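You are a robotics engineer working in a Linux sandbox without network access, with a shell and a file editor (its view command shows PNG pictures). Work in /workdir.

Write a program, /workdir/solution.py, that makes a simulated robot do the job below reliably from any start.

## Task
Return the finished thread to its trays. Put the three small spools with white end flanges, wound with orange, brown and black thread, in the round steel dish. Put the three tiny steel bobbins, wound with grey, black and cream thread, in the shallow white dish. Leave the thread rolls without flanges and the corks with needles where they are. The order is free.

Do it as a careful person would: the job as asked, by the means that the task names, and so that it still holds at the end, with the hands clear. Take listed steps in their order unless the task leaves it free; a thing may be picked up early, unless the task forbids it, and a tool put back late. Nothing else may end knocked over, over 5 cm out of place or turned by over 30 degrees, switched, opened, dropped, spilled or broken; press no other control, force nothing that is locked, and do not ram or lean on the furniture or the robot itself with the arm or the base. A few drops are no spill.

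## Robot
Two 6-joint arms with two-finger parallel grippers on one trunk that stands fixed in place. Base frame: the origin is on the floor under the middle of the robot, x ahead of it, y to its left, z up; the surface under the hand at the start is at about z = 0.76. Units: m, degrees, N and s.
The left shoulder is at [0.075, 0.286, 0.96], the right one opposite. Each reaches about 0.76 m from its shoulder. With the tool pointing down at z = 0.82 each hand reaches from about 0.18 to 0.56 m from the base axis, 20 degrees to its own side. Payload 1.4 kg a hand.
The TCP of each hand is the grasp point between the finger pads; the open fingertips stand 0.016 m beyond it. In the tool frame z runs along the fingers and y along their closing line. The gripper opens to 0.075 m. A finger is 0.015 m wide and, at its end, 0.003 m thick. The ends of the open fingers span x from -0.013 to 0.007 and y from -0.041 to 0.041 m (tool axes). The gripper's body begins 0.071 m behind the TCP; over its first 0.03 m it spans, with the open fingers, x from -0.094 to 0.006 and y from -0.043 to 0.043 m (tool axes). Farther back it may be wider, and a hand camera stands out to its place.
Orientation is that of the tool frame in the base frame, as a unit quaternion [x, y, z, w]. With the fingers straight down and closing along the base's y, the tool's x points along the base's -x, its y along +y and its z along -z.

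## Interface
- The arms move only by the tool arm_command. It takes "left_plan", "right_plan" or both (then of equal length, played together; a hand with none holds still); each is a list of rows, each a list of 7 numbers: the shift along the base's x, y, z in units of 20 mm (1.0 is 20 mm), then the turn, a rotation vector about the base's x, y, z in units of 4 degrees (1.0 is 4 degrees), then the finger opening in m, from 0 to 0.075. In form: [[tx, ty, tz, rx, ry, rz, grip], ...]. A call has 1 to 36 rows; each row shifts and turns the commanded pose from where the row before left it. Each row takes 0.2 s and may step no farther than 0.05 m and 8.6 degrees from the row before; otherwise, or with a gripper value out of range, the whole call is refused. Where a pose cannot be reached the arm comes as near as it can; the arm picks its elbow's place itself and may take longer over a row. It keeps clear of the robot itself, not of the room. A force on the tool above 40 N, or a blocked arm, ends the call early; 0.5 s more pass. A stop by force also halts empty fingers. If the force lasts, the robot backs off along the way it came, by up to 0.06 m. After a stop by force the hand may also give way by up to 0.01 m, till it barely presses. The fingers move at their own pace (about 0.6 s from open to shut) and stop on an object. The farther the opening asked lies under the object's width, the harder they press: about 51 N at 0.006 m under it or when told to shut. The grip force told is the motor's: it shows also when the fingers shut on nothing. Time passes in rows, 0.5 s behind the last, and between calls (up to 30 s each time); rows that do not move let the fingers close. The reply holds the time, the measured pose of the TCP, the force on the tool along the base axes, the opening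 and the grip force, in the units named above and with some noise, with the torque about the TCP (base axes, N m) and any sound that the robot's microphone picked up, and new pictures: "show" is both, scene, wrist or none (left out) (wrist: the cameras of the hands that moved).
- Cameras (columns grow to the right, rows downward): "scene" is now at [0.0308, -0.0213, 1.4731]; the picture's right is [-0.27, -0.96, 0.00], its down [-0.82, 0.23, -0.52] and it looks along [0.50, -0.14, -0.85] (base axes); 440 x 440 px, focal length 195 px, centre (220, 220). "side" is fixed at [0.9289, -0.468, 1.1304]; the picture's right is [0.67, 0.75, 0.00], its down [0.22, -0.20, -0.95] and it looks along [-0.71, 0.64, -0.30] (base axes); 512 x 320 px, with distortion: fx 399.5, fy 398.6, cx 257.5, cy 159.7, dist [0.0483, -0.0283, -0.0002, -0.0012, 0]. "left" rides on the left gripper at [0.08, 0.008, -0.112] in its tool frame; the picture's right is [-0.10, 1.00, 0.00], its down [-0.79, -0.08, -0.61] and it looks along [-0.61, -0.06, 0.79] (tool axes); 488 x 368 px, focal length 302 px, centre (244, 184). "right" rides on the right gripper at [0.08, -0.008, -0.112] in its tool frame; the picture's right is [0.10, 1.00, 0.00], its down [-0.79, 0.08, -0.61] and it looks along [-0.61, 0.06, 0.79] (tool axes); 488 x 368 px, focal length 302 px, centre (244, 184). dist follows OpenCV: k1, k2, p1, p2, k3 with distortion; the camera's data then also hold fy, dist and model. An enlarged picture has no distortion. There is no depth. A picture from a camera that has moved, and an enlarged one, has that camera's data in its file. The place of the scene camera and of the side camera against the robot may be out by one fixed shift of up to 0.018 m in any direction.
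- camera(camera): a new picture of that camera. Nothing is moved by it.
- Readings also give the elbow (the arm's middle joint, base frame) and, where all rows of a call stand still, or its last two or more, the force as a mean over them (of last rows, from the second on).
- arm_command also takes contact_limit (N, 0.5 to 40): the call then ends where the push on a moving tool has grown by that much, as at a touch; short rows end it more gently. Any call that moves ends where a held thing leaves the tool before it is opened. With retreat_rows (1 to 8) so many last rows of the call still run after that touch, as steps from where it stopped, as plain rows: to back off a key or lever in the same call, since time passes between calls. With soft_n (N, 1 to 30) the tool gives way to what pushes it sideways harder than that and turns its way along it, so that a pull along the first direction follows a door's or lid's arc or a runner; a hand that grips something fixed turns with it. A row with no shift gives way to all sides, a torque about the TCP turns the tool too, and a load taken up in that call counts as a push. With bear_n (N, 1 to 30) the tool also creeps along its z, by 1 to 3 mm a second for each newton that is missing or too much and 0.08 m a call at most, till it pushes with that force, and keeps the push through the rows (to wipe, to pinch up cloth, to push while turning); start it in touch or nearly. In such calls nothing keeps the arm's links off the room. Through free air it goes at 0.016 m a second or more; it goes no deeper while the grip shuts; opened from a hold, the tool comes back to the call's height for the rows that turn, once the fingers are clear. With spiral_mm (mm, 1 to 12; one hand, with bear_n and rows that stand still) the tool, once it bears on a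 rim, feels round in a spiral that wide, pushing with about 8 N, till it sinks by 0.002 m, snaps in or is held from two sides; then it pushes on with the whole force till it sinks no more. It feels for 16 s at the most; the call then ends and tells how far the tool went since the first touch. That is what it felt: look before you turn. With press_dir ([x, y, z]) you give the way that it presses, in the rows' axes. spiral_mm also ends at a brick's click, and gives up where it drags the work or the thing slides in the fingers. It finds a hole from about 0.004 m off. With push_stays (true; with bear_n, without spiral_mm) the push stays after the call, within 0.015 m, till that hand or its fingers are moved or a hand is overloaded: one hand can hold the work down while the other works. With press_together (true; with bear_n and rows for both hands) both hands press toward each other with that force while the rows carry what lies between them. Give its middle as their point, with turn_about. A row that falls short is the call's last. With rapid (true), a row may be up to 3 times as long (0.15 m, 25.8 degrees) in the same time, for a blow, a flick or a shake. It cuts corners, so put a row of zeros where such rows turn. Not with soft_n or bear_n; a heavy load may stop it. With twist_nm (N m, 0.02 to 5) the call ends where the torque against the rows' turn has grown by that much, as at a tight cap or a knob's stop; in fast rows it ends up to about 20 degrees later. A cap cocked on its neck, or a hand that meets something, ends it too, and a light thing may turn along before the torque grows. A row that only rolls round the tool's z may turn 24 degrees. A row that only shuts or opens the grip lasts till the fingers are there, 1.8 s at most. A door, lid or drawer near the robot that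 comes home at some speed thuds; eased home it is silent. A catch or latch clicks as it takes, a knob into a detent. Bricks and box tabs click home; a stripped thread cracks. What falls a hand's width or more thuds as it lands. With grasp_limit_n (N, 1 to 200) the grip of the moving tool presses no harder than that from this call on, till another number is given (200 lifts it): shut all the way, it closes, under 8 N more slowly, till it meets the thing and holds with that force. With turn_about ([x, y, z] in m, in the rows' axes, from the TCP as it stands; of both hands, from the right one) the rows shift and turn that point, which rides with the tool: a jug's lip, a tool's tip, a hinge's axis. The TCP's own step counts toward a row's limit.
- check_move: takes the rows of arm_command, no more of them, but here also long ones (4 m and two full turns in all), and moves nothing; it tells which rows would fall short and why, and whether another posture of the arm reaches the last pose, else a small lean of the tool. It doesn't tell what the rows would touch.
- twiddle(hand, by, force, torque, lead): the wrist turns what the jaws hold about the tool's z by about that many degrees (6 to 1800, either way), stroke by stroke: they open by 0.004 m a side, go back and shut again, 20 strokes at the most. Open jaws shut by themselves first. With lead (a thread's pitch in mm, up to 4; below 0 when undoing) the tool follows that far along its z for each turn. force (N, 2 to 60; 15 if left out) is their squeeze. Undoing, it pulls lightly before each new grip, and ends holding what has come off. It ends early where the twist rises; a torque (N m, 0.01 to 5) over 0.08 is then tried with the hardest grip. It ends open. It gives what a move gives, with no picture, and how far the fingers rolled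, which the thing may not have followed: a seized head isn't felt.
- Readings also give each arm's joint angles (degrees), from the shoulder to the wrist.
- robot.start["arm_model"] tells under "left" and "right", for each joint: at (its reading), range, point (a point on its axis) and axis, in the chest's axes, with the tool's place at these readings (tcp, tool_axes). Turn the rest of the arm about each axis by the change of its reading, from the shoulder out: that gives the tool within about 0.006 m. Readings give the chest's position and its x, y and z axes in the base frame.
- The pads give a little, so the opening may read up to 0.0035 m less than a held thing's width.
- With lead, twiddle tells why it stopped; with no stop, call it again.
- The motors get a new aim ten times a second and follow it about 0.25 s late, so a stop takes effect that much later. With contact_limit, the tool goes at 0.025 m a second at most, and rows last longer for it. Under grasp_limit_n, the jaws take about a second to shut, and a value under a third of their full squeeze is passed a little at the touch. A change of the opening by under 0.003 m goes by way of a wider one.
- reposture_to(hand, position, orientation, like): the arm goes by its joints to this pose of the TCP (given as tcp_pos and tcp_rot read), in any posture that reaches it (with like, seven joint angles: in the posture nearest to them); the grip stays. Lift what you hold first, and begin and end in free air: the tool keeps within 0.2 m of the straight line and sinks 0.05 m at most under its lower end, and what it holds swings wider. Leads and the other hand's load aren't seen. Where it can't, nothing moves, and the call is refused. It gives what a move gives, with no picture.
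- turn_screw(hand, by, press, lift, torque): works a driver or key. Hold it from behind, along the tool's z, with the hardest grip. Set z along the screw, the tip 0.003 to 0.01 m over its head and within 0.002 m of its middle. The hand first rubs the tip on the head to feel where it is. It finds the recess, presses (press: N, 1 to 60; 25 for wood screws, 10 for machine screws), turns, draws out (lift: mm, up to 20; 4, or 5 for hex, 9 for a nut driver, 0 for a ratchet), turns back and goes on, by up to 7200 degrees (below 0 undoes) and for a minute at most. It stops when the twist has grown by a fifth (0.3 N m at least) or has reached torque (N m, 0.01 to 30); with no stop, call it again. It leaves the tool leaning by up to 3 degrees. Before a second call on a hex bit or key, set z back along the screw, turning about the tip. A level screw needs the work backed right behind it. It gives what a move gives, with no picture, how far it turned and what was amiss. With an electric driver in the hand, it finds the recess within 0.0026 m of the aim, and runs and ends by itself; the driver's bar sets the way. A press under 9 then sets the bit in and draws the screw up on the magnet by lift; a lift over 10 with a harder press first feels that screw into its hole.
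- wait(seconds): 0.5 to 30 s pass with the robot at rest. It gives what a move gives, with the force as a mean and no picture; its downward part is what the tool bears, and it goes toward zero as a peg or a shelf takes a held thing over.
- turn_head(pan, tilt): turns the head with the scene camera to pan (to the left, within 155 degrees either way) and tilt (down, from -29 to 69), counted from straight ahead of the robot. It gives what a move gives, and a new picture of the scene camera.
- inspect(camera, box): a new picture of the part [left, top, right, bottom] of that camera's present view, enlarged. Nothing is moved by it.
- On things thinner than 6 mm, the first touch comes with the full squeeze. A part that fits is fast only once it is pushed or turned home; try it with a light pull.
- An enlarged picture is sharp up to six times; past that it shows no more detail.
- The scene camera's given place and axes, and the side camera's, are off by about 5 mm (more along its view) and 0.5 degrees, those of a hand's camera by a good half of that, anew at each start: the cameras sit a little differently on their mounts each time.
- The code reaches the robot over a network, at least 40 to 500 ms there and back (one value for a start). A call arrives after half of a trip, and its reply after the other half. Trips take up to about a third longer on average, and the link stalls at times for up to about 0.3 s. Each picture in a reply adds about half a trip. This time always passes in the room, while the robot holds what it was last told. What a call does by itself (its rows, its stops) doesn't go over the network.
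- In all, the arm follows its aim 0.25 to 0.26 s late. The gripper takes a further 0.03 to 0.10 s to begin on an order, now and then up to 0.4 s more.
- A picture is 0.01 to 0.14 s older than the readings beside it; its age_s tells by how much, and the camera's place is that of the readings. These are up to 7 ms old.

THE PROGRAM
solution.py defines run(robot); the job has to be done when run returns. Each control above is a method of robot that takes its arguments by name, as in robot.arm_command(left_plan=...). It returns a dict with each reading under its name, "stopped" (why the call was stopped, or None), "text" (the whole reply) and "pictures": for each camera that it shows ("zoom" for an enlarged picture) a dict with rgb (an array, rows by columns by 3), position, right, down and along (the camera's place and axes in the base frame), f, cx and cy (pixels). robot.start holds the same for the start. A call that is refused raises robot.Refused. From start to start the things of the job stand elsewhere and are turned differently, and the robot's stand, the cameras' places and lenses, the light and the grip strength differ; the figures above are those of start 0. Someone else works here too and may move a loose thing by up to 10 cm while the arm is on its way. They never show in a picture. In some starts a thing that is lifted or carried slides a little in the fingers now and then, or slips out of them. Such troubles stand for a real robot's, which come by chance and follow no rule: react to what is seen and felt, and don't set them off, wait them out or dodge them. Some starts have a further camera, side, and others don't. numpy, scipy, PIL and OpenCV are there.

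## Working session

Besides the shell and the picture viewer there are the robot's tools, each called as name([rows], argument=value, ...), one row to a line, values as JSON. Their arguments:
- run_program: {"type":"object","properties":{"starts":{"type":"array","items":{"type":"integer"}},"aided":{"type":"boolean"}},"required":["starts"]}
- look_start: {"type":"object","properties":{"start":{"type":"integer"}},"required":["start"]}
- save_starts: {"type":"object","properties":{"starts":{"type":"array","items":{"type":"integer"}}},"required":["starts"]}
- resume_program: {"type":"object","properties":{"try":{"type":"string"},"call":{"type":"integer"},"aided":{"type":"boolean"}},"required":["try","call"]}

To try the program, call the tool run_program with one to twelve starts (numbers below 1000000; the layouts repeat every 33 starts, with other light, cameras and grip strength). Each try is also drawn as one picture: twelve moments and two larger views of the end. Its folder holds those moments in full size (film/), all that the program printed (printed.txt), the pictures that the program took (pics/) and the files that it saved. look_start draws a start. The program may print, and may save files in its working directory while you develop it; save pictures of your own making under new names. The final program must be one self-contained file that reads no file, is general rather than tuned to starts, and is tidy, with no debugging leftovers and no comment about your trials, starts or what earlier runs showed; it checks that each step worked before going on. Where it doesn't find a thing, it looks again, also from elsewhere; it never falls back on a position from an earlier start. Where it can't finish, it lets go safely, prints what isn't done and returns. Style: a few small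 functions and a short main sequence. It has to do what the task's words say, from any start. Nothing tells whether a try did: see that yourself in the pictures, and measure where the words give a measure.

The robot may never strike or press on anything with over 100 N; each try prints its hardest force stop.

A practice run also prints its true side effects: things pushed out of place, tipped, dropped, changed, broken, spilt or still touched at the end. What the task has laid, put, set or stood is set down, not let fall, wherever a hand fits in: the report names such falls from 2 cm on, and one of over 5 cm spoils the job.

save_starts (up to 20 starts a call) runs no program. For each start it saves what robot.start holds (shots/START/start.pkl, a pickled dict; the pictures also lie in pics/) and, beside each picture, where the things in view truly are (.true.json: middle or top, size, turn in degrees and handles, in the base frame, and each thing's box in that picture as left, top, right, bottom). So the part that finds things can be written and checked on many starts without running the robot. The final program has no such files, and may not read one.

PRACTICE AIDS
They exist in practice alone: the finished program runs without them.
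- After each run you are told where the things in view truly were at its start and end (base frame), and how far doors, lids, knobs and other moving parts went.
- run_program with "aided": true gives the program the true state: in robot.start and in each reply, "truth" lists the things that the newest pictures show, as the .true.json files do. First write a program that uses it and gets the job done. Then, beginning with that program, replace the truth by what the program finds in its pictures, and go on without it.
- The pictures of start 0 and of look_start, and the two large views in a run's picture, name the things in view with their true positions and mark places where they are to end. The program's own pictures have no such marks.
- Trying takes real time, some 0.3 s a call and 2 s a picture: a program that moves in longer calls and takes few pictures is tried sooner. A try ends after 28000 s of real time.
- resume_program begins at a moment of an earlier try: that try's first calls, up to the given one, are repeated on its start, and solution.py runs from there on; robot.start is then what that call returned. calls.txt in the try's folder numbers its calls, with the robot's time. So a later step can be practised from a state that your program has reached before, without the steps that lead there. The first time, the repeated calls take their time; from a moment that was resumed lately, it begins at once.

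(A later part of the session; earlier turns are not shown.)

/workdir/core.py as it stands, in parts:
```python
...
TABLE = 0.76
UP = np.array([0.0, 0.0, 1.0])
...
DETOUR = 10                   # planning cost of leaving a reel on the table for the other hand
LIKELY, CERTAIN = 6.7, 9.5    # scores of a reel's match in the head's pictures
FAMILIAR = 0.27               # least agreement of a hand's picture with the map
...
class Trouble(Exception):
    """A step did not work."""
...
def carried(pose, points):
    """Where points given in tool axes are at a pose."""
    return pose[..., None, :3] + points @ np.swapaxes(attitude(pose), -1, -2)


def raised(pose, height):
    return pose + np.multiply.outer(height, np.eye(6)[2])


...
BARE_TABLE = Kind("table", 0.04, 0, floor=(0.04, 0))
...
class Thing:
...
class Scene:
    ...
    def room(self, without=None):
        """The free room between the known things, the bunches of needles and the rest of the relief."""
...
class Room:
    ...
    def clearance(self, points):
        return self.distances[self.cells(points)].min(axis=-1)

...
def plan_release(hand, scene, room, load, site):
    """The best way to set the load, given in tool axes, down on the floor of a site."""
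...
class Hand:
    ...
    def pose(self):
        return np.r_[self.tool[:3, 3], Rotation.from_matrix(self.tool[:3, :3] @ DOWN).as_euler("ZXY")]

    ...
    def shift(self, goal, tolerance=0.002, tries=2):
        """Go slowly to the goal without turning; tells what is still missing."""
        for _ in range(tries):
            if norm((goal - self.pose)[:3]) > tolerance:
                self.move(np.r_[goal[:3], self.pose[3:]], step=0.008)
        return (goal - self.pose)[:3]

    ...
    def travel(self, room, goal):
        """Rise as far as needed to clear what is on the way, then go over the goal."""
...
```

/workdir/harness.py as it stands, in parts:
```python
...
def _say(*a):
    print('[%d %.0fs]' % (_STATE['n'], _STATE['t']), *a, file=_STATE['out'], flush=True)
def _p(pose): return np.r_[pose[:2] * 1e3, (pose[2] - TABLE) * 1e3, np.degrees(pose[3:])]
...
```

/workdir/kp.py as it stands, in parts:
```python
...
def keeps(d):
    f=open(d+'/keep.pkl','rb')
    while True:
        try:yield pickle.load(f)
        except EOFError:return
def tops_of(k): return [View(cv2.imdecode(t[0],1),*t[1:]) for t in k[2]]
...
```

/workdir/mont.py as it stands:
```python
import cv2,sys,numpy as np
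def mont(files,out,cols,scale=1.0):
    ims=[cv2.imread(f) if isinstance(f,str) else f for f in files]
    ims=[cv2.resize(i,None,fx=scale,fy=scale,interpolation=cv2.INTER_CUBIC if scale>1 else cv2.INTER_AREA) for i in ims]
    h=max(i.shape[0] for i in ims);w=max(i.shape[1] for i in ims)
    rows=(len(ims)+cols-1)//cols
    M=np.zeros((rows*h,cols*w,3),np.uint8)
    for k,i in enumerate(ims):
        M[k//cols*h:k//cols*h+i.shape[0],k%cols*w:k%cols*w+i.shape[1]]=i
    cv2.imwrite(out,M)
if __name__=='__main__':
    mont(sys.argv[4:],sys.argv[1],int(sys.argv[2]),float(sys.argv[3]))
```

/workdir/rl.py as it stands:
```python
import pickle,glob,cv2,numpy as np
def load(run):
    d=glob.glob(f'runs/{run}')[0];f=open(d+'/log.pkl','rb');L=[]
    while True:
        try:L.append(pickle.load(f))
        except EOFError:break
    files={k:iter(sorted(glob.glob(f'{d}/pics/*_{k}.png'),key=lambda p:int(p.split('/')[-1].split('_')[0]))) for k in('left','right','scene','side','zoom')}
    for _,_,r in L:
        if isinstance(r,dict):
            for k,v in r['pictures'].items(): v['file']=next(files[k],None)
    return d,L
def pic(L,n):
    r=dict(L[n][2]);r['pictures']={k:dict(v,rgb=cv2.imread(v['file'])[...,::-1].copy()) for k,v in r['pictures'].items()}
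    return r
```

```bash
cd /workdir && python3 - <<'E'
from kp import *
ims=[]
for r in ('033_start214215','033_start943088'):
    S=[k for k in keeps('runs/'+r) if k[0]=='scene']
    for k in (S[0],S[6]): ims.append(tops_of(k)[0].rgb[150:700,450:950,::-1].copy())
mont(ims,'v/a.png',4,.9)
E
grep -E "GRASP|grip" runs/033_start214215/dev.txt | tail -12
```

```text
[141 374s] GRASP right [ 404.4 -164.6   18.5    0.5    0.1    0.9] open 38 cost 4.0
[151 438s]   grip 0.0 -> 20.0 [ 405.8 -166.9   20.8    0.7   -0.4    0.5]
[160 466s]   grip 29.0 -> 29.2 [582.   65.2  37.5 -66.2  35.1   0. ]
[162 473s]   grip 0.0 -> 0.0 [555.8  52.   78.6 -66.   33.8  -0.2]
[181 487s] GRASP right [ 494.3 -164.5   25.2  104.5    0.4    6.6] open 28 cost 3.9
[192 557s]   grip 0.0 -> 11.2 [ 495.6 -164.1   26.6  104.7    0.8    7.7]
[202 589s]   grip 20.2 -> 20.0 [569.6  48.7  36.7 -71.5  28.2   5.9]
[204 596s]   grip 0.0 -> 0.7 [548.7  39.4  81.2 -71.5  27.4   5.7]
[223 611s] GRASP right [ 530.  -165.4   25.2  -86.3    0.1    6.5] open 27 cost 2.6
[234 671s]   grip 0.0 -> 11.2 [ 530.9 -164.5   25.3  -86.2    0.1    6.6]
[244 705s]   grip 20.2 -> 20.3 [603.4  27.7  40.1 144.5 -33.8   6.3]
[246 711s]   grip 0.0 -> 0.0 [587.2   7.2  82.2 144.4 -33.3   5.9]
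```

View /workdir/v/a.png

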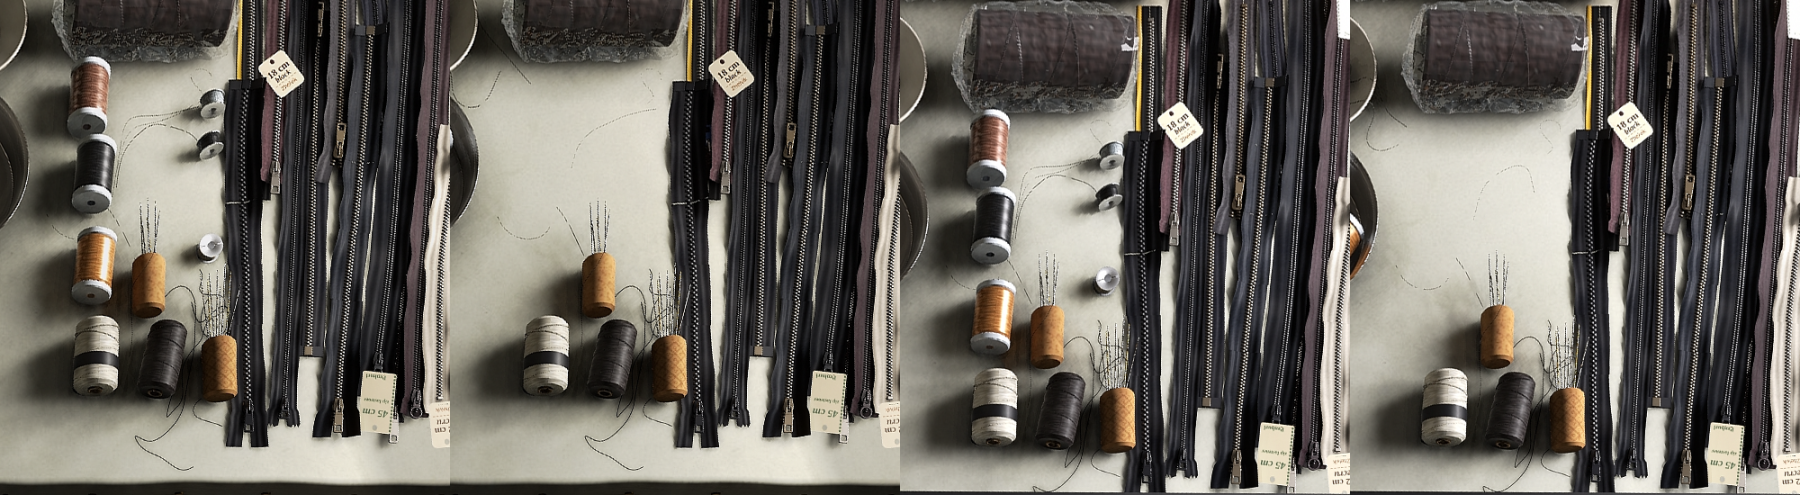

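```bash
cd /workdir && cat > faults2.py <<'E'


# ================================================================ DEV FAULTS (practice of the recovery paths)
_F = dict(rng=None, puts=0)
_put, _run2 = put_down, run
def put_down(hand, scene, room, release):
    _F['puts'] += 1
    rng, what = _F['rng'], _F['plan'].get(_F['puts'])
    if what == 'moved':
        at = carried(hand.pose, hand.load.centre[None])[0]
        for _ in range(300):
            a = rng.uniform(0, 6.28); spot = np.r_[at[:2] + rng.uniform(0.04, 0.1) * np.array([np.cos(a), np.sin(a)]), TABLE]
            if room.clearance(spot[None]) > hand.load.kind.radius + 0.02: break
        site = Thing(replace(BARE_TABLE), spot, UP)
        plan = plan_release(hand, scene, room, hand.load, site)
        print('FAULT moved', hand.load.kind.name, _p(plan.pose)); _say('FAULT moved')
        _put(hand, scene, room, plan)
        raise Trouble('FAULT')
    if what == 'lift':
        hand.shift(raised(hand.pose, rng.uniform(0.015, 0.04)), tries=1)
    if what == 'carry':
        goal = raised(release.pose, 0.045)
        hand.travel(room, np.r_[(hand.pose + rng.uniform(0.1, 0.7) * (goal - hand.pose))[:2], goal[2], hand.pose[3:]])
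    if what:
        _say('FAULT', what, hand.load.kind.name, _p(hand.pose)); print('FAULT', what, hand.load.kind.name, _p(hand.pose))
        hand.reading = hand.robot.arm_command(**{hand.side + '_plan': [[0, 0, 0, 0, 0, 0, min(0.075, hand.width + 0.006)]] * 3})
    _put(hand, scene, room, release)
def run(robot):
    rng = _F['rng'] = np.random.default_rng(int(robot.start['pictures']['scene']['rgb'].sum()))
    _F['plan'] = dict(zip(rng.choice(np.arange(1, 9), 3, replace=False).tolist(), ('moved', 'lift', 'carry')))
    _run2(robot)
E
cat core.py harness.py faults2.py > solution.py; python3 -c "import ast;ast.parse(open('solution.py').read())"
```

```text
(no output)
```

run_program(starts=[1001,1002,1003,1004,1005,1006,1007,1008], aided=true)

```text
start 1001: the program ran to its end; ended at 836 s after 338 calls; force stops 0; side effects: spool orange is still touched; picture: runs/043_start1001/film.png
truly, at the start (base frame, m): thread spool middle [0.382, -0.003, 0.777], turned -96.0 degrees; bobbin dish middle [0.455, 0.13, 0.781], turned -90.0 degrees; thread spool middle [0.526, 0.002, 0.777], turned -94.0 degrees; thread spool middle [0.461, -0.003, 0.777], turned -96.0 degrees; bobbin middle [0.527, -0.106, 0.77], turned -86.0 degrees; button dish middle [0.59, 0.11, 0.772], turned -90.0 degrees; bobbin middle [0.491, -0.104, 0.77], turned -75.0 degrees; bobbin middle [0.451, -0.064, 0.766], turned -164.0 degrees; sewing needle middle [0.346, -0.111, 0.787], turned 56.0 degrees; sewing needle middle [0.342, -0.102, 0.785], turned 57.0 degrees; sewing needle middle [0.344, -0.116, 0.781], turned 56.0 degrees; sewing needle middle [0.339, -0.121, 0.779], turned 57.0 degrees; sewing needle middle [0.345, -0.108, 0.78], turned 56.0 degrees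; printed needle cork middle [0.295, -0.111, 0.775], turned 64.0 degrees; sewing needle middle [0.344, -0.098, 0.777], turned 57.0 degrees; sewing needle middle [0.34, -0.112, 0.774], turned 57.0 degrees
truly, at the end (base frame, m): thread spool middle [0.092, 0.074, 0.157], turned -180.0 degrees; bobbin dish middle [0.455, 0.13, 0.781], turned -90.0 degrees; thread spool middle [0.481, 0.115, 0.791], turned -92.0 degrees; thread spool middle [0.462, 0.163, 0.791], turned -19.0 degrees; bobbin middle [0.598, 0.126, 0.774], turned -123.0 degrees; button dish middle [0.59, 0.11, 0.772], turned -90.0 degrees; bobbin middle [0.567, 0.1, 0.774], turned -120.0 degrees; bobbin middle [0.599, 0.095, 0.774], turned 173.0 degrees; bag lining middle [0.384, 0.416, 0.775], its own corners [[0.277, 0.535, 0.774], [0.282, 0.303, 0.774], [0.475, 0.302, 0.776], [0.47, 0.535, 0.776]], 100% lying open; zip pull middle [0.323, -0.341, 0.765], turned to -0.0 degrees (shut 0.0, open 165.0); felt-covered pressing board middle [0.38, 0.42, 0.767], turned -90.0 degrees; zip slider middle [0.312, -0.341, 0.762], slid to -0.0 (shut 0.0, open 0.312); zip tape middle [0.309, -0.341, 0.762], turned to 0.0 degrees (shut 0.0, open 100.0); zip tape middle [0.369, -0.344, 0.761], turned to 0.0 degrees (shut 0.0, open 100.0); zip tape middle [0.354, -0.311, 0.763], turned to -0.0 degrees (shut 0.0, open 100.0); zip tape middle [0.286, -0.309, 0.764], turned to 0.0 degrees (shut 0.0, open 100.0)
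truly, parts that move: zip pull turns from 0 (shut) to 165 (open) degrees: -0 at the start, -0 to -0 on the way, -0 at the end; zip slider slides from 0 (shut) to 312 (open) mm: -0 at the start, -0 to -0 on the way, -0 at the end; zip tape turns from 0 (shut) to 100 (open) degrees: 0 at the start, 0 to 0 on the way, 0 at the end; zip tape turns from 0 (shut) to 100 (open) degrees: 0 at the start, 0 to 0 on the way, 0 at the end; zip tape turns from 0 (shut) to 100 (open) degrees: -0 at the start, -0 to -0 on the way, -0 at the end; zip tape turns from 0 (shut) to 100 (open) degrees: 0 at the start, 0 to 0 on the way, 0 at the end; zip tape turns from 0 (shut) to 100 (open) degrees: 0 at the start, 0 to 0 on the way, 0 at the end; zip tape turns from 0 (shut) to 100 (open) degrees: -0 at the start, -0 to -0 on the way, -0 at the end
FAULT carry spool [413.1  63.   89.3 -97.    0.9 -15.1]
Looking again: the fingers are empty
Looking again: the spool is not where it was
Not seen to be done: 2 of 3 spools in the steel dish, 0 outside it

start 1002: the program ran to its end; ended at 938 s after 372 calls; force stops 0; side effects: none; picture: runs/043_start1002/film.png
truly, at the start (base frame, m): thread spool middle [0.382, -0.053, 0.777], turned -96.0 degrees; bobbin dish middle [0.455, 0.08, 0.781], turned -90.0 degrees; thread spool middle [0.526, -0.048, 0.777], turned -94.0 degrees; thread spool middle [0.461, -0.053, 0.777], turned -96.0 degrees; bobbin middle [0.527, -0.156, 0.77], turned -86.0 degrees; button dish middle [0.59, 0.06, 0.772], turned -90.0 degrees; bobbin middle [0.491, -0.154, 0.77], turned -75.0 degrees; bobbin middle [0.404, -0.155, 0.766], turned 98.0 degrees; sewing needle middle [0.346, -0.161, 0.787], turned 56.0 degrees; sewing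 needle middle [0.341, -0.152, 0.785], turned 57.0 degrees; sewing needle middle [0.344, -0.166, 0.781], turned 56.0 degrees; sewing needle middle [0.345, -0.158, 0.78], turned 56.0 degrees; sewing needle middle [0.339, -0.171, 0.779], turned 57.0 degrees; printed needle cork middle [0.295, -0.161, 0.775], turned 64.0 degrees; linen thread roll middle [0.302, -0.112, 0.777], turned -102.0 degrees; sewing needle middle [0.344, -0.148, 0.777], turned 57.0 degrees
truly, at the end (base frame, m): thread spool middle [0.427, 0.101, 0.791], turned -34.0 degrees; bobbin dish middle [0.455, 0.08, 0.781], turned -90.0 degrees; thread spool middle [0.44, 0.052, 0.791], turned 89.0 degrees; thread spool middle [0.491, 0.075, 0.791], turned -179.0 degrees; bobbin middle [0.582, 0.076, 0.778], turned -83.0 degrees; button dish middle [0.59, 0.06, 0.772], turned -90.0 degrees; bobbin middle [0.58, 0.049, 0.779], turned 144.0 degrees; bobbin middle [0.603, 0.041, 0.774], turned 23.0 degrees; bag lining middle [0.384, 0.366, 0.775], its own corners [[0.277, 0.485, 0.774], [0.282, 0.253, 0.774], [0.475, 0.252, 0.776], [0.47, 0.485, 0.776]], 100% lying open; felt-covered pressing board middle [0.38, 0.37, 0.767], turned -90.0 degrees; zip pull middle [0.323, -0.391, 0.765], turned to -0.0 degrees (shut 0.0, open 165.0); zip tape middle [0.354, -0.361, 0.763], turned to -0.1 degrees (shut 0.0, open 100.0); zip tape middle [0.351, -0.339, 0.762], turned to 0.0 degrees (shut 0.0, open 100.0); zip slider middle [0.312, -0.391, 0.762], slid to -0.0 (shut 0.0, open 0.312); zip tape middle [0.309, -0.392, 0.762], turned to 0.0 degrees (shut 0.0, open 100.0); zip tape middle [0.286, -0.359, 0.764], turned to 0.0 degrees (shut 0.0, open 100.0)
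truly, parts that move: zip pull turns from 0 (shut) to 165 (open) degrees: -0 at the start, -0 to -0 on the way, -0 at the end; zip tape turns from 0 (shut) to 100 (open) degrees: -0 at the start, -0.1 to -0 on the way, -0.1 at the end; zip slider slides from 0 (shut) to 312 (open) mm: -0 at the start, -0 to -0 on the way, -0 at the end; zip tape turns from 0 (shut) to 100 (open) degrees: 0 at the start, 0 to 0 on the way, 0 at the end; zip tape turns from 0 (shut) to 100 (open) degrees: 0 at the start, 0 to 0 on the way, 0 at the end; zip tape turns from 0 (shut) to 100 (open) degrees: 0 at the start, 0 to 0 on the way, 0 at the end; zip tape turns from 0 (shut) to 100 (open) degrees: 0 at the start, 0 to 0 on the way, 0 at the end; zip tape turns from 0 (shut) to 100 (open) degrees: -0 at the start, -0 to -0 on the way, -0 at the end
FAULT lift spool [456.7 -55.   45.5  -0.8   2.4  -6. ]
Looking again: the fingers are empty
Looking again: the right arm does not get there
FAULT moved bobbin [ 354.1 -305.4   30.5   12.6    0.     0.2]
Looking again: FAULT
Done: all spools and bobbins are in their dishes

start 1003: the program ran to its end; ended at 982 s after 385 calls; force stops 0; side effects: none; picture: runs/043_start1003/film.png
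truly, at the start (base frame, m): thread spool middle [0.332, -0.003, 0.777], turned -96.0 degrees; bobbin dish middle [0.405, 0.13, 0.781], turned -90.0 degrees; thread spool middle [0.476, 0.002, 0.777], turned -94.0 degrees; thread spool middle [0.411, -0.003, 0.777], turned -96.0 degrees; bobbin middle [0.477, -0.106, 0.77], turned -86.0 degrees; button dish middle [0.54, 0.11, 0.772], turned -90.0 degrees; bobbin middle [0.441, -0.104, 0.77], turned -75.0 degrees; bobbin middle [0.393, -0.1, 0.766], turned -79.0 degrees; sewing needle middle [0.296, -0.111, 0.787], turned 56.0 degrees; sewing needle middle [0.291, -0.102, 0.785], turned 57.0 degrees; sewing needle middle [0.294, -0.116, 0.781], turned 56.0 degrees; sewing needle middle [0.289, -0.121, 0.779], turned 57.0 degrees; sewing needle middle [0.295, -0.108, 0.78], turned 56.0 degrees; sewing needle middle [0.294, -0.098, 0.777], turned 57.0 degrees; sewing needle middle [0.289, -0.112, 0.774], turned 57.0 degrees; sewing needle middle [0.293, -0.103, 0.772], turned 57.0 degrees
truly, at the end (base frame, m): thread spool middle [0.297, 0.179, 0.791], turned -61.0 degrees; bobbin dish middle [0.314, 0.143, 0.781], turned -89.0 degrees; thread spool middle [0.348, 0.136, 0.791], turned 9.0 degrees; thread spool middle [0.315, 0.112, 0.791], turned 8.0 degrees; bobbin middle [0.543, 0.088, 0.774], turned -156.0 degrees; button dish middle [0.54, 0.11, 0.772], turned -90.0 degrees; bobbin middle [0.533, 0.132, 0.778], turned -113.0 degrees; bobbin middle [0.527, 0.11, 0.774], turned -40.0 degrees; bag lining middle [0.334, 0.416, 0.775], its own corners [[0.227, 0.535, 0.774], [0.232, 0.303, 0.774], [0.425, 0.302, 0.776], [0.42, 0.535, 0.776]], 100% lying open; felt-covered pressing board middle [0.33, 0.42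, 0.767], turned -90.0 degrees; zip tape middle [0.319, -0.344, 0.761], turned to 0.0 degrees (shut 0.0, open 100.0); zip pull middle [0.273, -0.341, 0.765], turned to -0.0 degrees (shut 0.0, open 165.0); zip tape middle [0.304, -0.311, 0.763], turned to -0.0 degrees (shut 0.0, open 100.0); zip tape middle [0.379, -0.352, 0.762], turned to -0.0 degrees (shut 0.0, open 100.0); fine metal zip middle [0.367, -0.311, 0.764], turned -90.0 degrees; zip tape middle [0.259, -0.342, 0.762], turned to 0.0 degrees (shut 0.0, open 100.0)
truly, parts that move: zip tape turns from 0 (shut) to 100 (open) degrees: 0 at the start, 0 to 0 on the way, 0 at the end; zip tape turns from 0 (shut) to 100 (open) degrees: -0 at the start, -0 to -0 on the way, -0 at the end; zip pull turns from 0 (shut) to 165 (open) degrees: -0 at the start, -0 to -0 on the way, -0 at the end; zip tape turns from 0 (shut) to 100 (open) degrees: -0 at the start, -0 to -0 on the way, -0 at the end; zip tape turns from 0 (shut) to 100 (open) degrees: 0 at the start, 0 to 0 on the way, 0 at the end; zip slider slides from 0 (shut) to 312 (open) mm: -0 at the start, -0 to -0 on the way, -0 at the end; zip tape turns from 0 (shut) to 100 (open) degrees: -0 at the start, -0 to -0 on the way, -0 at the end; zip tape turns from 0 (shut) to 100 (open) degrees: 0 at the start, 0 to 0 on the way, 0 at the end
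FAULT carry spool [351.3  29.6  85.8 -96.6   0.6  -1. ]
Looking again: the fingers are empty
FAULT lift spool [350.6  28.1  44.5  -7.2   7.7   2.4]
Looking again: the fingers are empty
FAULT moved spool [432.  -40.5  27.2 -56.7   0.2 -22.2]
Looking again: FAULT
Done: all spools and bobbins are in their dishes

start 1004: the program ran to its end; ended at 863 s after 379 calls; force stops 0; side effects: none; picture: runs/043_start1004/film.png
truly, at the start (base frame, m): thread spool middle [0.332, -0.053, 0.777], turned -96.0 degrees; bobbin dish middle [0.405, 0.08, 0.781], turned -90.0 degrees; thread spool middle [0.476, -0.048, 0.777], turned -94.0 degrees; thread spool middle [0.411, -0.053, 0.777], turned -96.0 degrees; bobbin middle [0.477, -0.156, 0.77], turned -86.0 degrees; button dish middle [0.54, 0.06, 0.772], turned -90.0 degrees; bobbin middle [0.441, -0.154, 0.77], turned -75.0 degrees; bobbin middle [0.37, -0.153, 0.766], turned -78.0 degrees; sewing needle middle [0.296, -0.161, 0.787], turned 56.0 degrees; sewing needle middle [0.291, -0.152, 0.785], turned 57.0 degrees; sewing needle middle [0.294, -0.166, 0.781], turned 56.0 degrees; sewing needle middle [0.295, -0.158, 0.78], turned 56.0 degrees; sewing needle middle [0.289, -0.171, 0.779], turned 57.0 degrees; sewing needle middle [0.294, -0.148, 0.777], turned 57.0 degrees; sewing needle middle [0.289, -0.162, 0.774], turned 57.0 degrees; sewing needle middle [0.293, -0.153, 0.772], turned 57.0 degrees
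truly, at the end (base frame, m): thread spool middle [0.44, 0.107, 0.791], turned -142.0 degrees; bobbin dish middle [0.405, 0.08, 0.781], turned -90.0 degrees; thread spool middle [0.375, 0.101, 0.791], turned -126.0 degrees; thread spool middle [0.427, 0.067, 0.791], turned 51.0 degrees; bobbin middle [0.523, 0.053, 0.778], turned -80.0 degrees; button dish middle [0.54, 0.06, 0.772], turned -90.0 degrees; bobbin middle [0.562, 0.073, 0.778], turned -38.0 degrees; bobbin middle [0.544, 0.041, 0.774], turned -122.0 degrees; bag lining middle [0.334, 0.366, 0.775], its own corners [[0.227, 0.485, 0.774], [0.232, 0.253, 0.774], [0.425, 0.252, 0.776], [0.42, 0.485, 0.776]], 100% lying open; felt-covered pressing board middle [0.33, 0.37, 0.767], turned -90.0 degrees; zip tape middle [0.304, -0.361, 0.763], turned to -0.0 degrees (shut 0.0, open 100.0); zip tape middle [0.301, -0.339, 0.762], turned to 0.0 degrees (shut 0.0, open 100.0); zip tape middle [0.346, -0.328, 0.761], turned to -0.0 degrees (shut 0.0, open 100.0); zip tape middle [0.362, -0.343, 0.762], turned to -0.0 degrees (shut 0.0, open 100.0); fine metal zip middle [0.367, -0.361, 0.764], turned -90.0 degrees; zip tape middle [0.309, -0.31, 0.762], turned to -0.5 degrees (shut 0.0, open 100.0)
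truly, parts that move: zip tape turns from 0 (shut) to 100 (open) degrees: -0 at the start, -0 to -0 on the way, -0 at the end; zip tape turns from 0 (shut) to 100 (open) degrees: 0 at the start, 0 to 0 on the way, 0 at the end; zip tape turns from 0 (shut) to 100 (open) degrees: 0 at the start, 0 to 0 on the way, 0 at the end; zip tape turns from 0 (shut) to 100 (open) degrees: -0 at the start, -0 to -0 on the way, -0 at the end; zip tape turns from 0 (shut) to 100 (open) degrees: -0 at the start, -0 to -0 on the way, -0 at the end; zip tape turns from 0 (shut) to 100 (open) degrees: -0.5 at the start, -0.5 to -0.5 on the way, -0.5 at the end; zip tape turns from 0 (shut) to 100 (open) degrees: 0.1 at the start, 0.1 to 0.1 on the way, 0.1 at the end; zip tape turns from 0 (shut) to 100 (open) degrees: 0.8 at the start, -0.5 to 2.7 on the way, 2.7 at the end
FAULT moved spool [355.9 -43.6  26.7  53.6   0.9  -0.1]
Looking again: FAULT
FAULT carry spool [377.5 -18.9  88.3  51.4   0.4  -5.7]
Looking again: the fingers are empty
FAULT lift bobbin [ 441.2 -166.1   55.6   13.    -7.1   -4.7]
Looking again: the fingers are empty
Done: all spools and bobbins are in their dishes

start 1005: the program ran to its end; ended at 931 s after 377 calls; force stops 0; side effects: none; picture: runs/043_start1005/film.png
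truly, at the start (base frame, m): thread spool middle [0.382, -0.053, 0.777], turned -96.0 degrees; bobbin dish middle [0.455, 0.08, 0.781], turned -90.0 degrees; thread spool middle [0.526, -0.048, 0.777], turned -94.0 degrees; thread spool middle [0.461, -0.053, 0.777], turned -96.0 degrees; bobbin middle [0.527, -0.156, 0.77], turned -86.0 degrees; button dish middle [0.59, 0.06, 0.772], turned -90.0 degrees; bobbin middle [0.491, -0.154, 0.77], turned -75.0 degrees; bobbin middle [0.415, -0.14, 0.766], turned -13.0 degrees; sewing needle middle [0.346, -0.161, 0.787], turned 56.0 degrees; sewing needle middle [0.341, -0.152, 0.785], turned 57.0 degrees; printed needle cork middle [0.295, -0.161, 0.775], turned 64.0 degrees; sewing needle middle [0.344, -0.166, 0.781], turned 56.0 degrees; sewing needle middle [0.339, -0.171, 0.779], turned 57.0 degrees; sewing needle middle [0.345, -0.158, 0.78], turned 56.0 degrees; linen thread roll middle [0.302, -0.112, 0.777], turned -102.0 degrees; sewing needle middle [0.344, -0.148, 0.777], turned 57.0 degrees
truly, at the end (base frame, m): thread spool middle [0.428, 0.057, 0.791], turned -134.0 degrees; bobbin dish middle [0.455, 0.08, 0.781], turned -90.0 degrees; thread spool middle [0.49, 0.071, 0.791], turned -177.0 degrees; thread spool middle [0.448, 0.115, 0.791], turned -126.0 degrees; bobbin middle [0.602, 0.076, 0.774], turned -156.0 degrees; button dish middle [0.59, 0.06, 0.772], turned -90.0 degrees; bobbin middle [0.565, 0.057, 0.775], turned -163.0 degrees; bobbin middle [0.59, 0.036, 0.774], turned -4.0 degrees; bag lining middle [0.384, 0.366, 0.775], its own corners [[0.277, 0.485, 0.774], [0.282, 0.253, 0.774], [0.475, 0.252, 0.776], [0.47, 0.485, 0.776]], 100% lying open; felt-covered pressing board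 middle [0.38, 0.37, 0.767], turned -90.0 degrees; zip pull middle [0.323, -0.391, 0.765], turned to -0.0 degrees (shut 0.0, open 165.0); zip tape middle [0.354, -0.361, 0.763], turned to -0.0 degrees (shut 0.0, open 100.0); zip tape middle [0.351, -0.339, 0.762], turned to 0.0 degrees (shut 0.0, open 100.0); zip tape middle [0.286, -0.359, 0.764], turned to 0.0 degrees (shut 0.0, open 100.0); zip tape middle [0.29, -0.335, 0.763], turned to -0.0 degrees (shut 0.0, open 100.0); zip slider middle [0.312, -0.391, 0.762], slid to -0.0 (shut 0.0, open 0.312)
truly, parts that move: zip pull turns from 0 (shut) to 165 (open) degrees: -0 at the start, -0 to -0 on the way, -0 at the end; zip tape turns from 0 (shut) to 100 (open) degrees: -0 at the start, -0 to -0 on the way, -0 at the end; zip slider slides from 0 (shut) to 312 (open) mm: -0 at the start, -0 to -0 on the way, -0 at the end; zip tape turns from 0 (shut) to 100 (open) degrees: 0 at the start, 0 to 0 on the way, 0 at the end; zip tape turns from 0 (shut) to 100 (open) degrees: 0 at the start, 0 to 0 on the way, 0 at the end; zip tape turns from 0 (shut) to 100 (open) degrees: 0 at the start, 0 to 0 on the way, 0 at the end; zip tape turns from 0 (shut) to 100 (open) degrees: -0 at the start, -0 to -0 on the way, -0 at the end; zip tape turns from 0 (shut) to 100 (open) degrees: 0.4 at the start, 0.4 to 0.4 on the way, 0.4 at the end
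FAULT carry spool [520.4 -20.7  91.4  -5.4   2.9 -23.8]
Looking again: the fingers are empty
FAULT moved bobbin [ 509.1 -121.6   28.4  -81.4   -0.2    0.5]
Looking again: FAULT
FAULT lift bobbin [ 508.9 -120.9   45.5  -85.4   -0.3    4.1]
Looking again: the fingers are empty
Done: all spools and bobbins are in their dishes

start 1006: the program ran to its end; ended at 1011 s after 380 calls; force stops 0; side effects: bobbin dish was pushed out of place; button dish was pushed out of place; picture: runs/043_start1006/film.png
truly, at the start (base frame, m): thread spool middle [0.382, -0.003, 0.777], turned -96.0 degrees; bobbin dish middle [0.455, 0.13, 0.781], turned -90.0 degrees; thread spool middle [0.526, 0.002, 0.777], turned -94.0 degrees; thread spool middle [0.461, -0.003, 0.777], turned -96.0 degrees; bobbin middle [0.527, -0.106, 0.77], turned -86.0 degrees; button dish middle [0.59, 0.11, 0.772], turned -90.0 degrees; bobbin middle [0.491, -0.104, 0.77], turned -75.0 degrees; bobbin middle [0.446, -0.107, 0.766], turned 154.0 degrees; sewing needle middle [0.346, -0.111, 0.787], turned 56.0 degrees; sewing needle middle [0.341, -0.102, 0.785], turned 57.0 degrees; sewing needle middle [0.344, -0.116, 0.781], turned 56.0 degrees; sewing needle middle [0.339, -0.121, 0.779], turned 57.0 degrees; sewing needle middle [0.345, -0.108, 0.78], turned 56.0 degrees; printed needle cork middle [0.295, -0.111, 0.775], turned 64.0 degrees; sewing needle middle [0.344, -0.098, 0.777], turned 57.0 degrees; sewing needle middle [0.339, -0.112, 0.774], turned 57.0 degrees
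truly, at the end (base frame, m): thread spool middle [0.486, 0.108, 0.791], turned -140.0 degrees; bobbin dish middle [0.52, 0.136, 0.781], turned -112.0 degrees; thread spool middle [0.528, 0.112, 0.791], turned -160.0 degrees; thread spool middle [0.493, 0.167, 0.791], turned 132.0 degrees; bobbin middle [0.632, 0.075, 0.779], turned -50.0 degrees; button dish middle [0.641, 0.088, 0.772], turned -114.0 degrees; bobbin middle [0.662, 0.083, 0.774], turned -47.0 degrees; bobbin middle [0.634, 0.104, 0.774], turned 122.0 degrees; zip pull middle [0.323, -0.341, 0.765], turned to -0.0 degrees (shut 0.0, open 165.0); zip slider middle [0.312, -0.341, 0.762], slid to -0.0 (shut 0.0, open 0.312); zip tape middle [0.309, -0.342, 0.762], turned to 0.0 degrees (shut 0.0, open 100.0); zip tape middle [0.369, -0.344, 0.761], turned to 0.0 degrees (shut 0.0, open 100.0); zip tape middle [0.354, -0.311, 0.763], turned to -0.0 degrees (shut 0.0, open 100.0); bag lining middle [0.384, 0.416, 0.775], its own corners [[0.277, 0.535, 0.774], [0.282, 0.303, 0.774], [0.475, 0.302, 0.776], [0.47, 0.535, 0.776]], 100% lying open; zip tape middle [0.286, -0.309, 0.764], turned to 0.0 degrees (shut 0.0, open 100.0); felt-covered pressing board middle [0.38, 0.42, 0.767], turned -90.0 degrees
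truly, parts that move: zip pull turns from 0 (shut) to 165 (open) degrees: -0 at the start, -0 to -0 on the way, -0 at the end; zip slider slides from 0 (shut) to 312 (open) mm: -0 at the start, -0 to -0 on the way, -0 at the end; zip tape turns from 0 (shut) to 100 (open) degrees: 0 at the start, 0 to 0 on the way, 0 at the end; zip tape turns from 0 (shut) to 100 (open) degrees: 0 at the start, 0 to 0 on the way, 0 at the end; zip tape turns from 0 (shut) to 100 (open) degrees: -0 at the start, -0 to -0 on the way, -0 at the end; zip tape turns from 0 (shut) to 100 (open) degrees: 0 at the start, 0 to 0 on the way, 0 at the end; zip tape turns from 0 (shut) to 100 (open) degrees: 0 at the start, 0 to 0 on the way, 0 at the end; zip tape turns from 0 (shut) to 100 (open) degrees: -0 at the start, -0 to -0 on the way, -0 at the end
FAULT moved bobbin [476.6 -52.9  30.2 134.1  -1.    0.3]
Looking again: FAULT
FAULT carry bobbin [511.6   0.7  84.6 -49.3  -1.8 -24.6]
Looking again: the fingers are empty
FAULT lift bobbin [460.2  49.3  42.8  -0.9  19.4 -30.2]
Looking again: the fingers are empty
Done: all spools and bobbins are in their dishes

start 1007: the program ran to its end; ended at 862 s after 372 calls; force stops 0; side effects: none; picture: runs/043_start1007/film.png
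truly, at the start (base frame, m): thread spool middle [0.332, -0.003, 0.777], turned -96.0 degrees; bobbin dish middle [0.405, 0.13, 0.781], turned -90.0 degrees; thread spool middle [0.476, 0.002, 0.777], turned -94.0 degrees; thread spool middle [0.411, -0.003, 0.777], turned -96.0 degrees; bobbin middle [0.477, -0.106, 0.77], turned -86.0 degrees; button dish middle [0.54, 0.11, 0.772], turned -90.0 degrees; bobbin middle [0.441, -0.104, 0.77], turned -75.0 degrees; bobbin middle [0.366, -0.084, 0.766], turned -24.0 degrees; sewing needle middle [0.296, -0.111, 0.787], turned 56.0 degrees; sewing needle middle [0.291, -0.102, 0.785], turned 57.0 degrees; sewing needle middle [0.294, -0.116, 0.781], turned 56.0 degrees; sewing needle middle [0.295, -0.108, 0.78], turned 56.0 degrees; sewing needle middle [0.289, -0.121, 0.779], turned 57.0 degrees; sewing needle middle [0.294, -0.098, 0.777], turned 57.0 degrees; sewing needle middle [0.289, -0.112, 0.774], turned 57.0 degrees; sewing needle middle [0.293, -0.103, 0.772], turned 57.0 degrees
truly, at the end (base frame, m): thread spool middle [0.398, 0.096, 0.791], turned 82.0 degrees; bobbin dish middle [0.405, 0.13, 0.781], turned -90.0 degrees; thread spool middle [0.447, 0.128, 0.791], turned -3.0 degrees; thread spool middle [0.409, 0.167, 0.791], turned -74.0 degrees; bobbin middle [0.548, 0.09, 0.779], turned 43.0 degrees; button dish middle [0.54, 0.11, 0.772], turned -90.0 degrees; bobbin middle [0.536, 0.125, 0.778], turned 83.0 degrees; bobbin middle [0.528, 0.104, 0.774], turned -105.0 degrees; bag lining middle [0.334, 0.416, 0.775], its own corners [[0.227, 0.535, 0.774], [0.232, 0.303, 0.774], [0.425, 0.302, 0.776], [0.42, 0.535, 0.776]], 100% lying open; felt-covered pressing board middle [0.33, 0.42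, 0.767], turned -90.0 degrees; zip tape middle [0.319, -0.344, 0.761], turned to 0.0 degrees (shut 0.0, open 100.0); zip pull middle [0.273, -0.341, 0.765], turned to -0.0 degrees (shut 0.0, open 165.0); zip tape middle [0.304, -0.311, 0.763], turned to -0.0 degrees (shut 0.0, open 100.0); zip tape middle [0.379, -0.352, 0.762], turned to -0.0 degrees (shut 0.0, open 100.0); fine metal zip middle [0.367, -0.311, 0.764], turned -90.0 degrees; zip tape middle [0.259, -0.342, 0.762], turned to 0.0 degrees (shut 0.0, open 100.0)
truly, parts that move: zip tape turns from 0 (shut) to 100 (open) degrees: 0 at the start, 0 to 0 on the way, 0 at the end; zip tape turns from 0 (shut) to 100 (open) degrees: -0 at the start, -0 to -0 on the way, -0 at the end; zip tape turns from 0 (shut) to 100 (open) degrees: -0 at the start, -0 to -0 on the way, -0 at the end; zip tape turns from 0 (shut) to 100 (open) degrees: 0 at the start, 0 to 0 on the way, 0 at the end; zip tape turns from 0 (shut) to 100 (open) degrees: -0 at the start, -0 to -0 on the way, -0 at the end; zip pull turns from 0 (shut) to 165 (open) degrees: -0 at the start, -0 to -0 on the way, -0 at the end; zip slider slides from 0 (shut) to 312 (open) mm: -0 at the start, -0 to -0 on the way, -0 at the end; zip tape turns from 0 (shut) to 100 (open) degrees: 0 at the start, 0 to 0 on the way, 0 at the end
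FAULT lift spool [476.9   2.5  45.5  -9.9   0.1 -22.7]
Looking again: the fingers are empty
FAULT carry bobbin [395.7 -53.   79.2 -74.5  -0.  -11.3]
Looking again: the fingers are empty
FAULT moved bobbin [402.4 -86.3  29.6  45.6   0.3   0. ]
Looking again: FAULT
Done: all spools and bobbins are in their dishes

start 1008: the program ran to its end; ended at 1147 s after 434 calls; force stops 0; side effects: none; picture: runs/043_start1008/film.png
truly, at the start (base frame, m): thread spool middle [0.282, -0.053, 0.777], turned -96.0 degrees; bobbin dish middle [0.355, 0.08, 0.781], turned -90.0 degrees; thread spool middle [0.426, -0.048, 0.777], turned -94.0 degrees; thread spool middle [0.361, -0.053, 0.777], turned -96.0 degrees; bobbin middle [0.427, -0.156, 0.77], turned -86.0 degrees; button dish middle [0.49, 0.06, 0.772], turned -90.0 degrees; bobbin middle [0.391, -0.154, 0.77], turned -75.0 degrees; bobbin middle [0.334, -0.155, 0.766], turned 136.0 degrees; sewing needle middle [0.246, -0.161, 0.787], turned 56.0 degrees; sewing needle middle [0.241, -0.152, 0.785], turned 57.0 degrees; sewing needle middle [0.307, -0.104, 0.785], turned 43.0 degrees; sewing needle middle [0.308, -0.098, 0.785], turned 43.0 degrees; sewing needle middle [0.244, -0.166, 0.781], turned 56.0 degrees; sewing needle middle [0.245, -0.158, 0.78], turned 56.0 degrees; sewing needle middle [0.303, -0.1, 0.779], turned 46.0 degrees; sewing needle middle [0.239, -0.171, 0.779], turned 57.0 degrees
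truly, at the end (base frame, m): thread spool middle [0.315, 0.066, 0.791], turned -162.0 degrees; bobbin dish middle [0.355, 0.08, 0.781], turned -90.0 degrees; thread spool middle [0.378, 0.06, 0.791], turned 44.0 degrees; thread spool middle [0.389, 0.099, 0.791], turned 56.0 degrees; bobbin middle [0.501, 0.047, 0.778], turned 180.0 degrees; button dish middle [0.49, 0.06, 0.772], turned -90.0 degrees; bobbin middle [0.476, 0.048, 0.779], turned -72.0 degrees; bobbin middle [0.491, 0.084, 0.774], turned 94.0 degrees; bag lining middle [0.284, 0.366, 0.775], its own corners [[0.177, 0.485, 0.774], [0.182, 0.253, 0.774], [0.375, 0.252, 0.776], [0.37, 0.485, 0.776]], 100% lying open; felt-covered pressing board middle [0.28, 0.37, 0.767], turned -90.0 degrees; fine metal zip middle [0.317, -0.361, 0.764], turned -90.0 degrees; zip tape middle [0.312, -0.343, 0.762], turned to -0.0 degrees (shut 0.0, open 100.0); zip tape middle [0.314, -0.314, 0.762], turned to 0.0 degrees (shut 0.0, open 100.0); zip tape middle [0.296, -0.328, 0.761], turned to -0.0 degrees (shut 0.0, open 100.0); long two-way metal zip middle [0.352, -0.332, 0.761], turned -90.0 degrees; zip pull middle [0.378, -0.369, 0.768], turned to -0.0 degrees (shut 0.0, open 165.0)
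truly, parts that move: zip tape turns from 0 (shut) to 100 (open) degrees: -0 at the start, -0 to -0 on the way, -0 at the end; zip pull turns from 0 (shut) to 165 (open) degrees: -0 at the start, -0 to -0 on the way, -0 at the end; zip tape turns from 0 (shut) to 100 (open) degrees: -0 at the start, -0 to -0 on the way, -0 at the end; zip tape turns from 0 (shut) to 100 (open) degrees: -0.1 at the start, -0.1 to -0.1 on the way, -0.1 at the end; zip tape turns from 0 (shut) to 100 (open) degrees: 0 at the start, 0 to 0 on the way, 0 at the end; zip tape turns from 0 (shut) to 100 (open) degrees: -0 at the start, -0 to -0 on the way, -0 at the end; zip tape turns from 0 (shut) to 100 (open) degrees: -0 at the start, -0 to -0 on the way, -0 at the end; zip tape turns from 0 (shut) to 100 (open) degrees: -0.2 at the start, -0.3 to -0.2 on the way, -0.3 at the end
FAULT lift bobbin [ 344.5 -162.9   34.8   93.5    0.7    0. ]
Looking again: the fingers are empty
FAULT moved bobbin [ 406.6 -139.4   22.4   86.2    0.1   -0.4]
Looking again: FAULT
FAULT carry bobbin [435.2 -68.5  82.1 -54.4   0.4  -1. ]
Looking again: the fingers are empty
Looking again: the fingers are empty
Done: all spools and bobbins are in their dishes
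```

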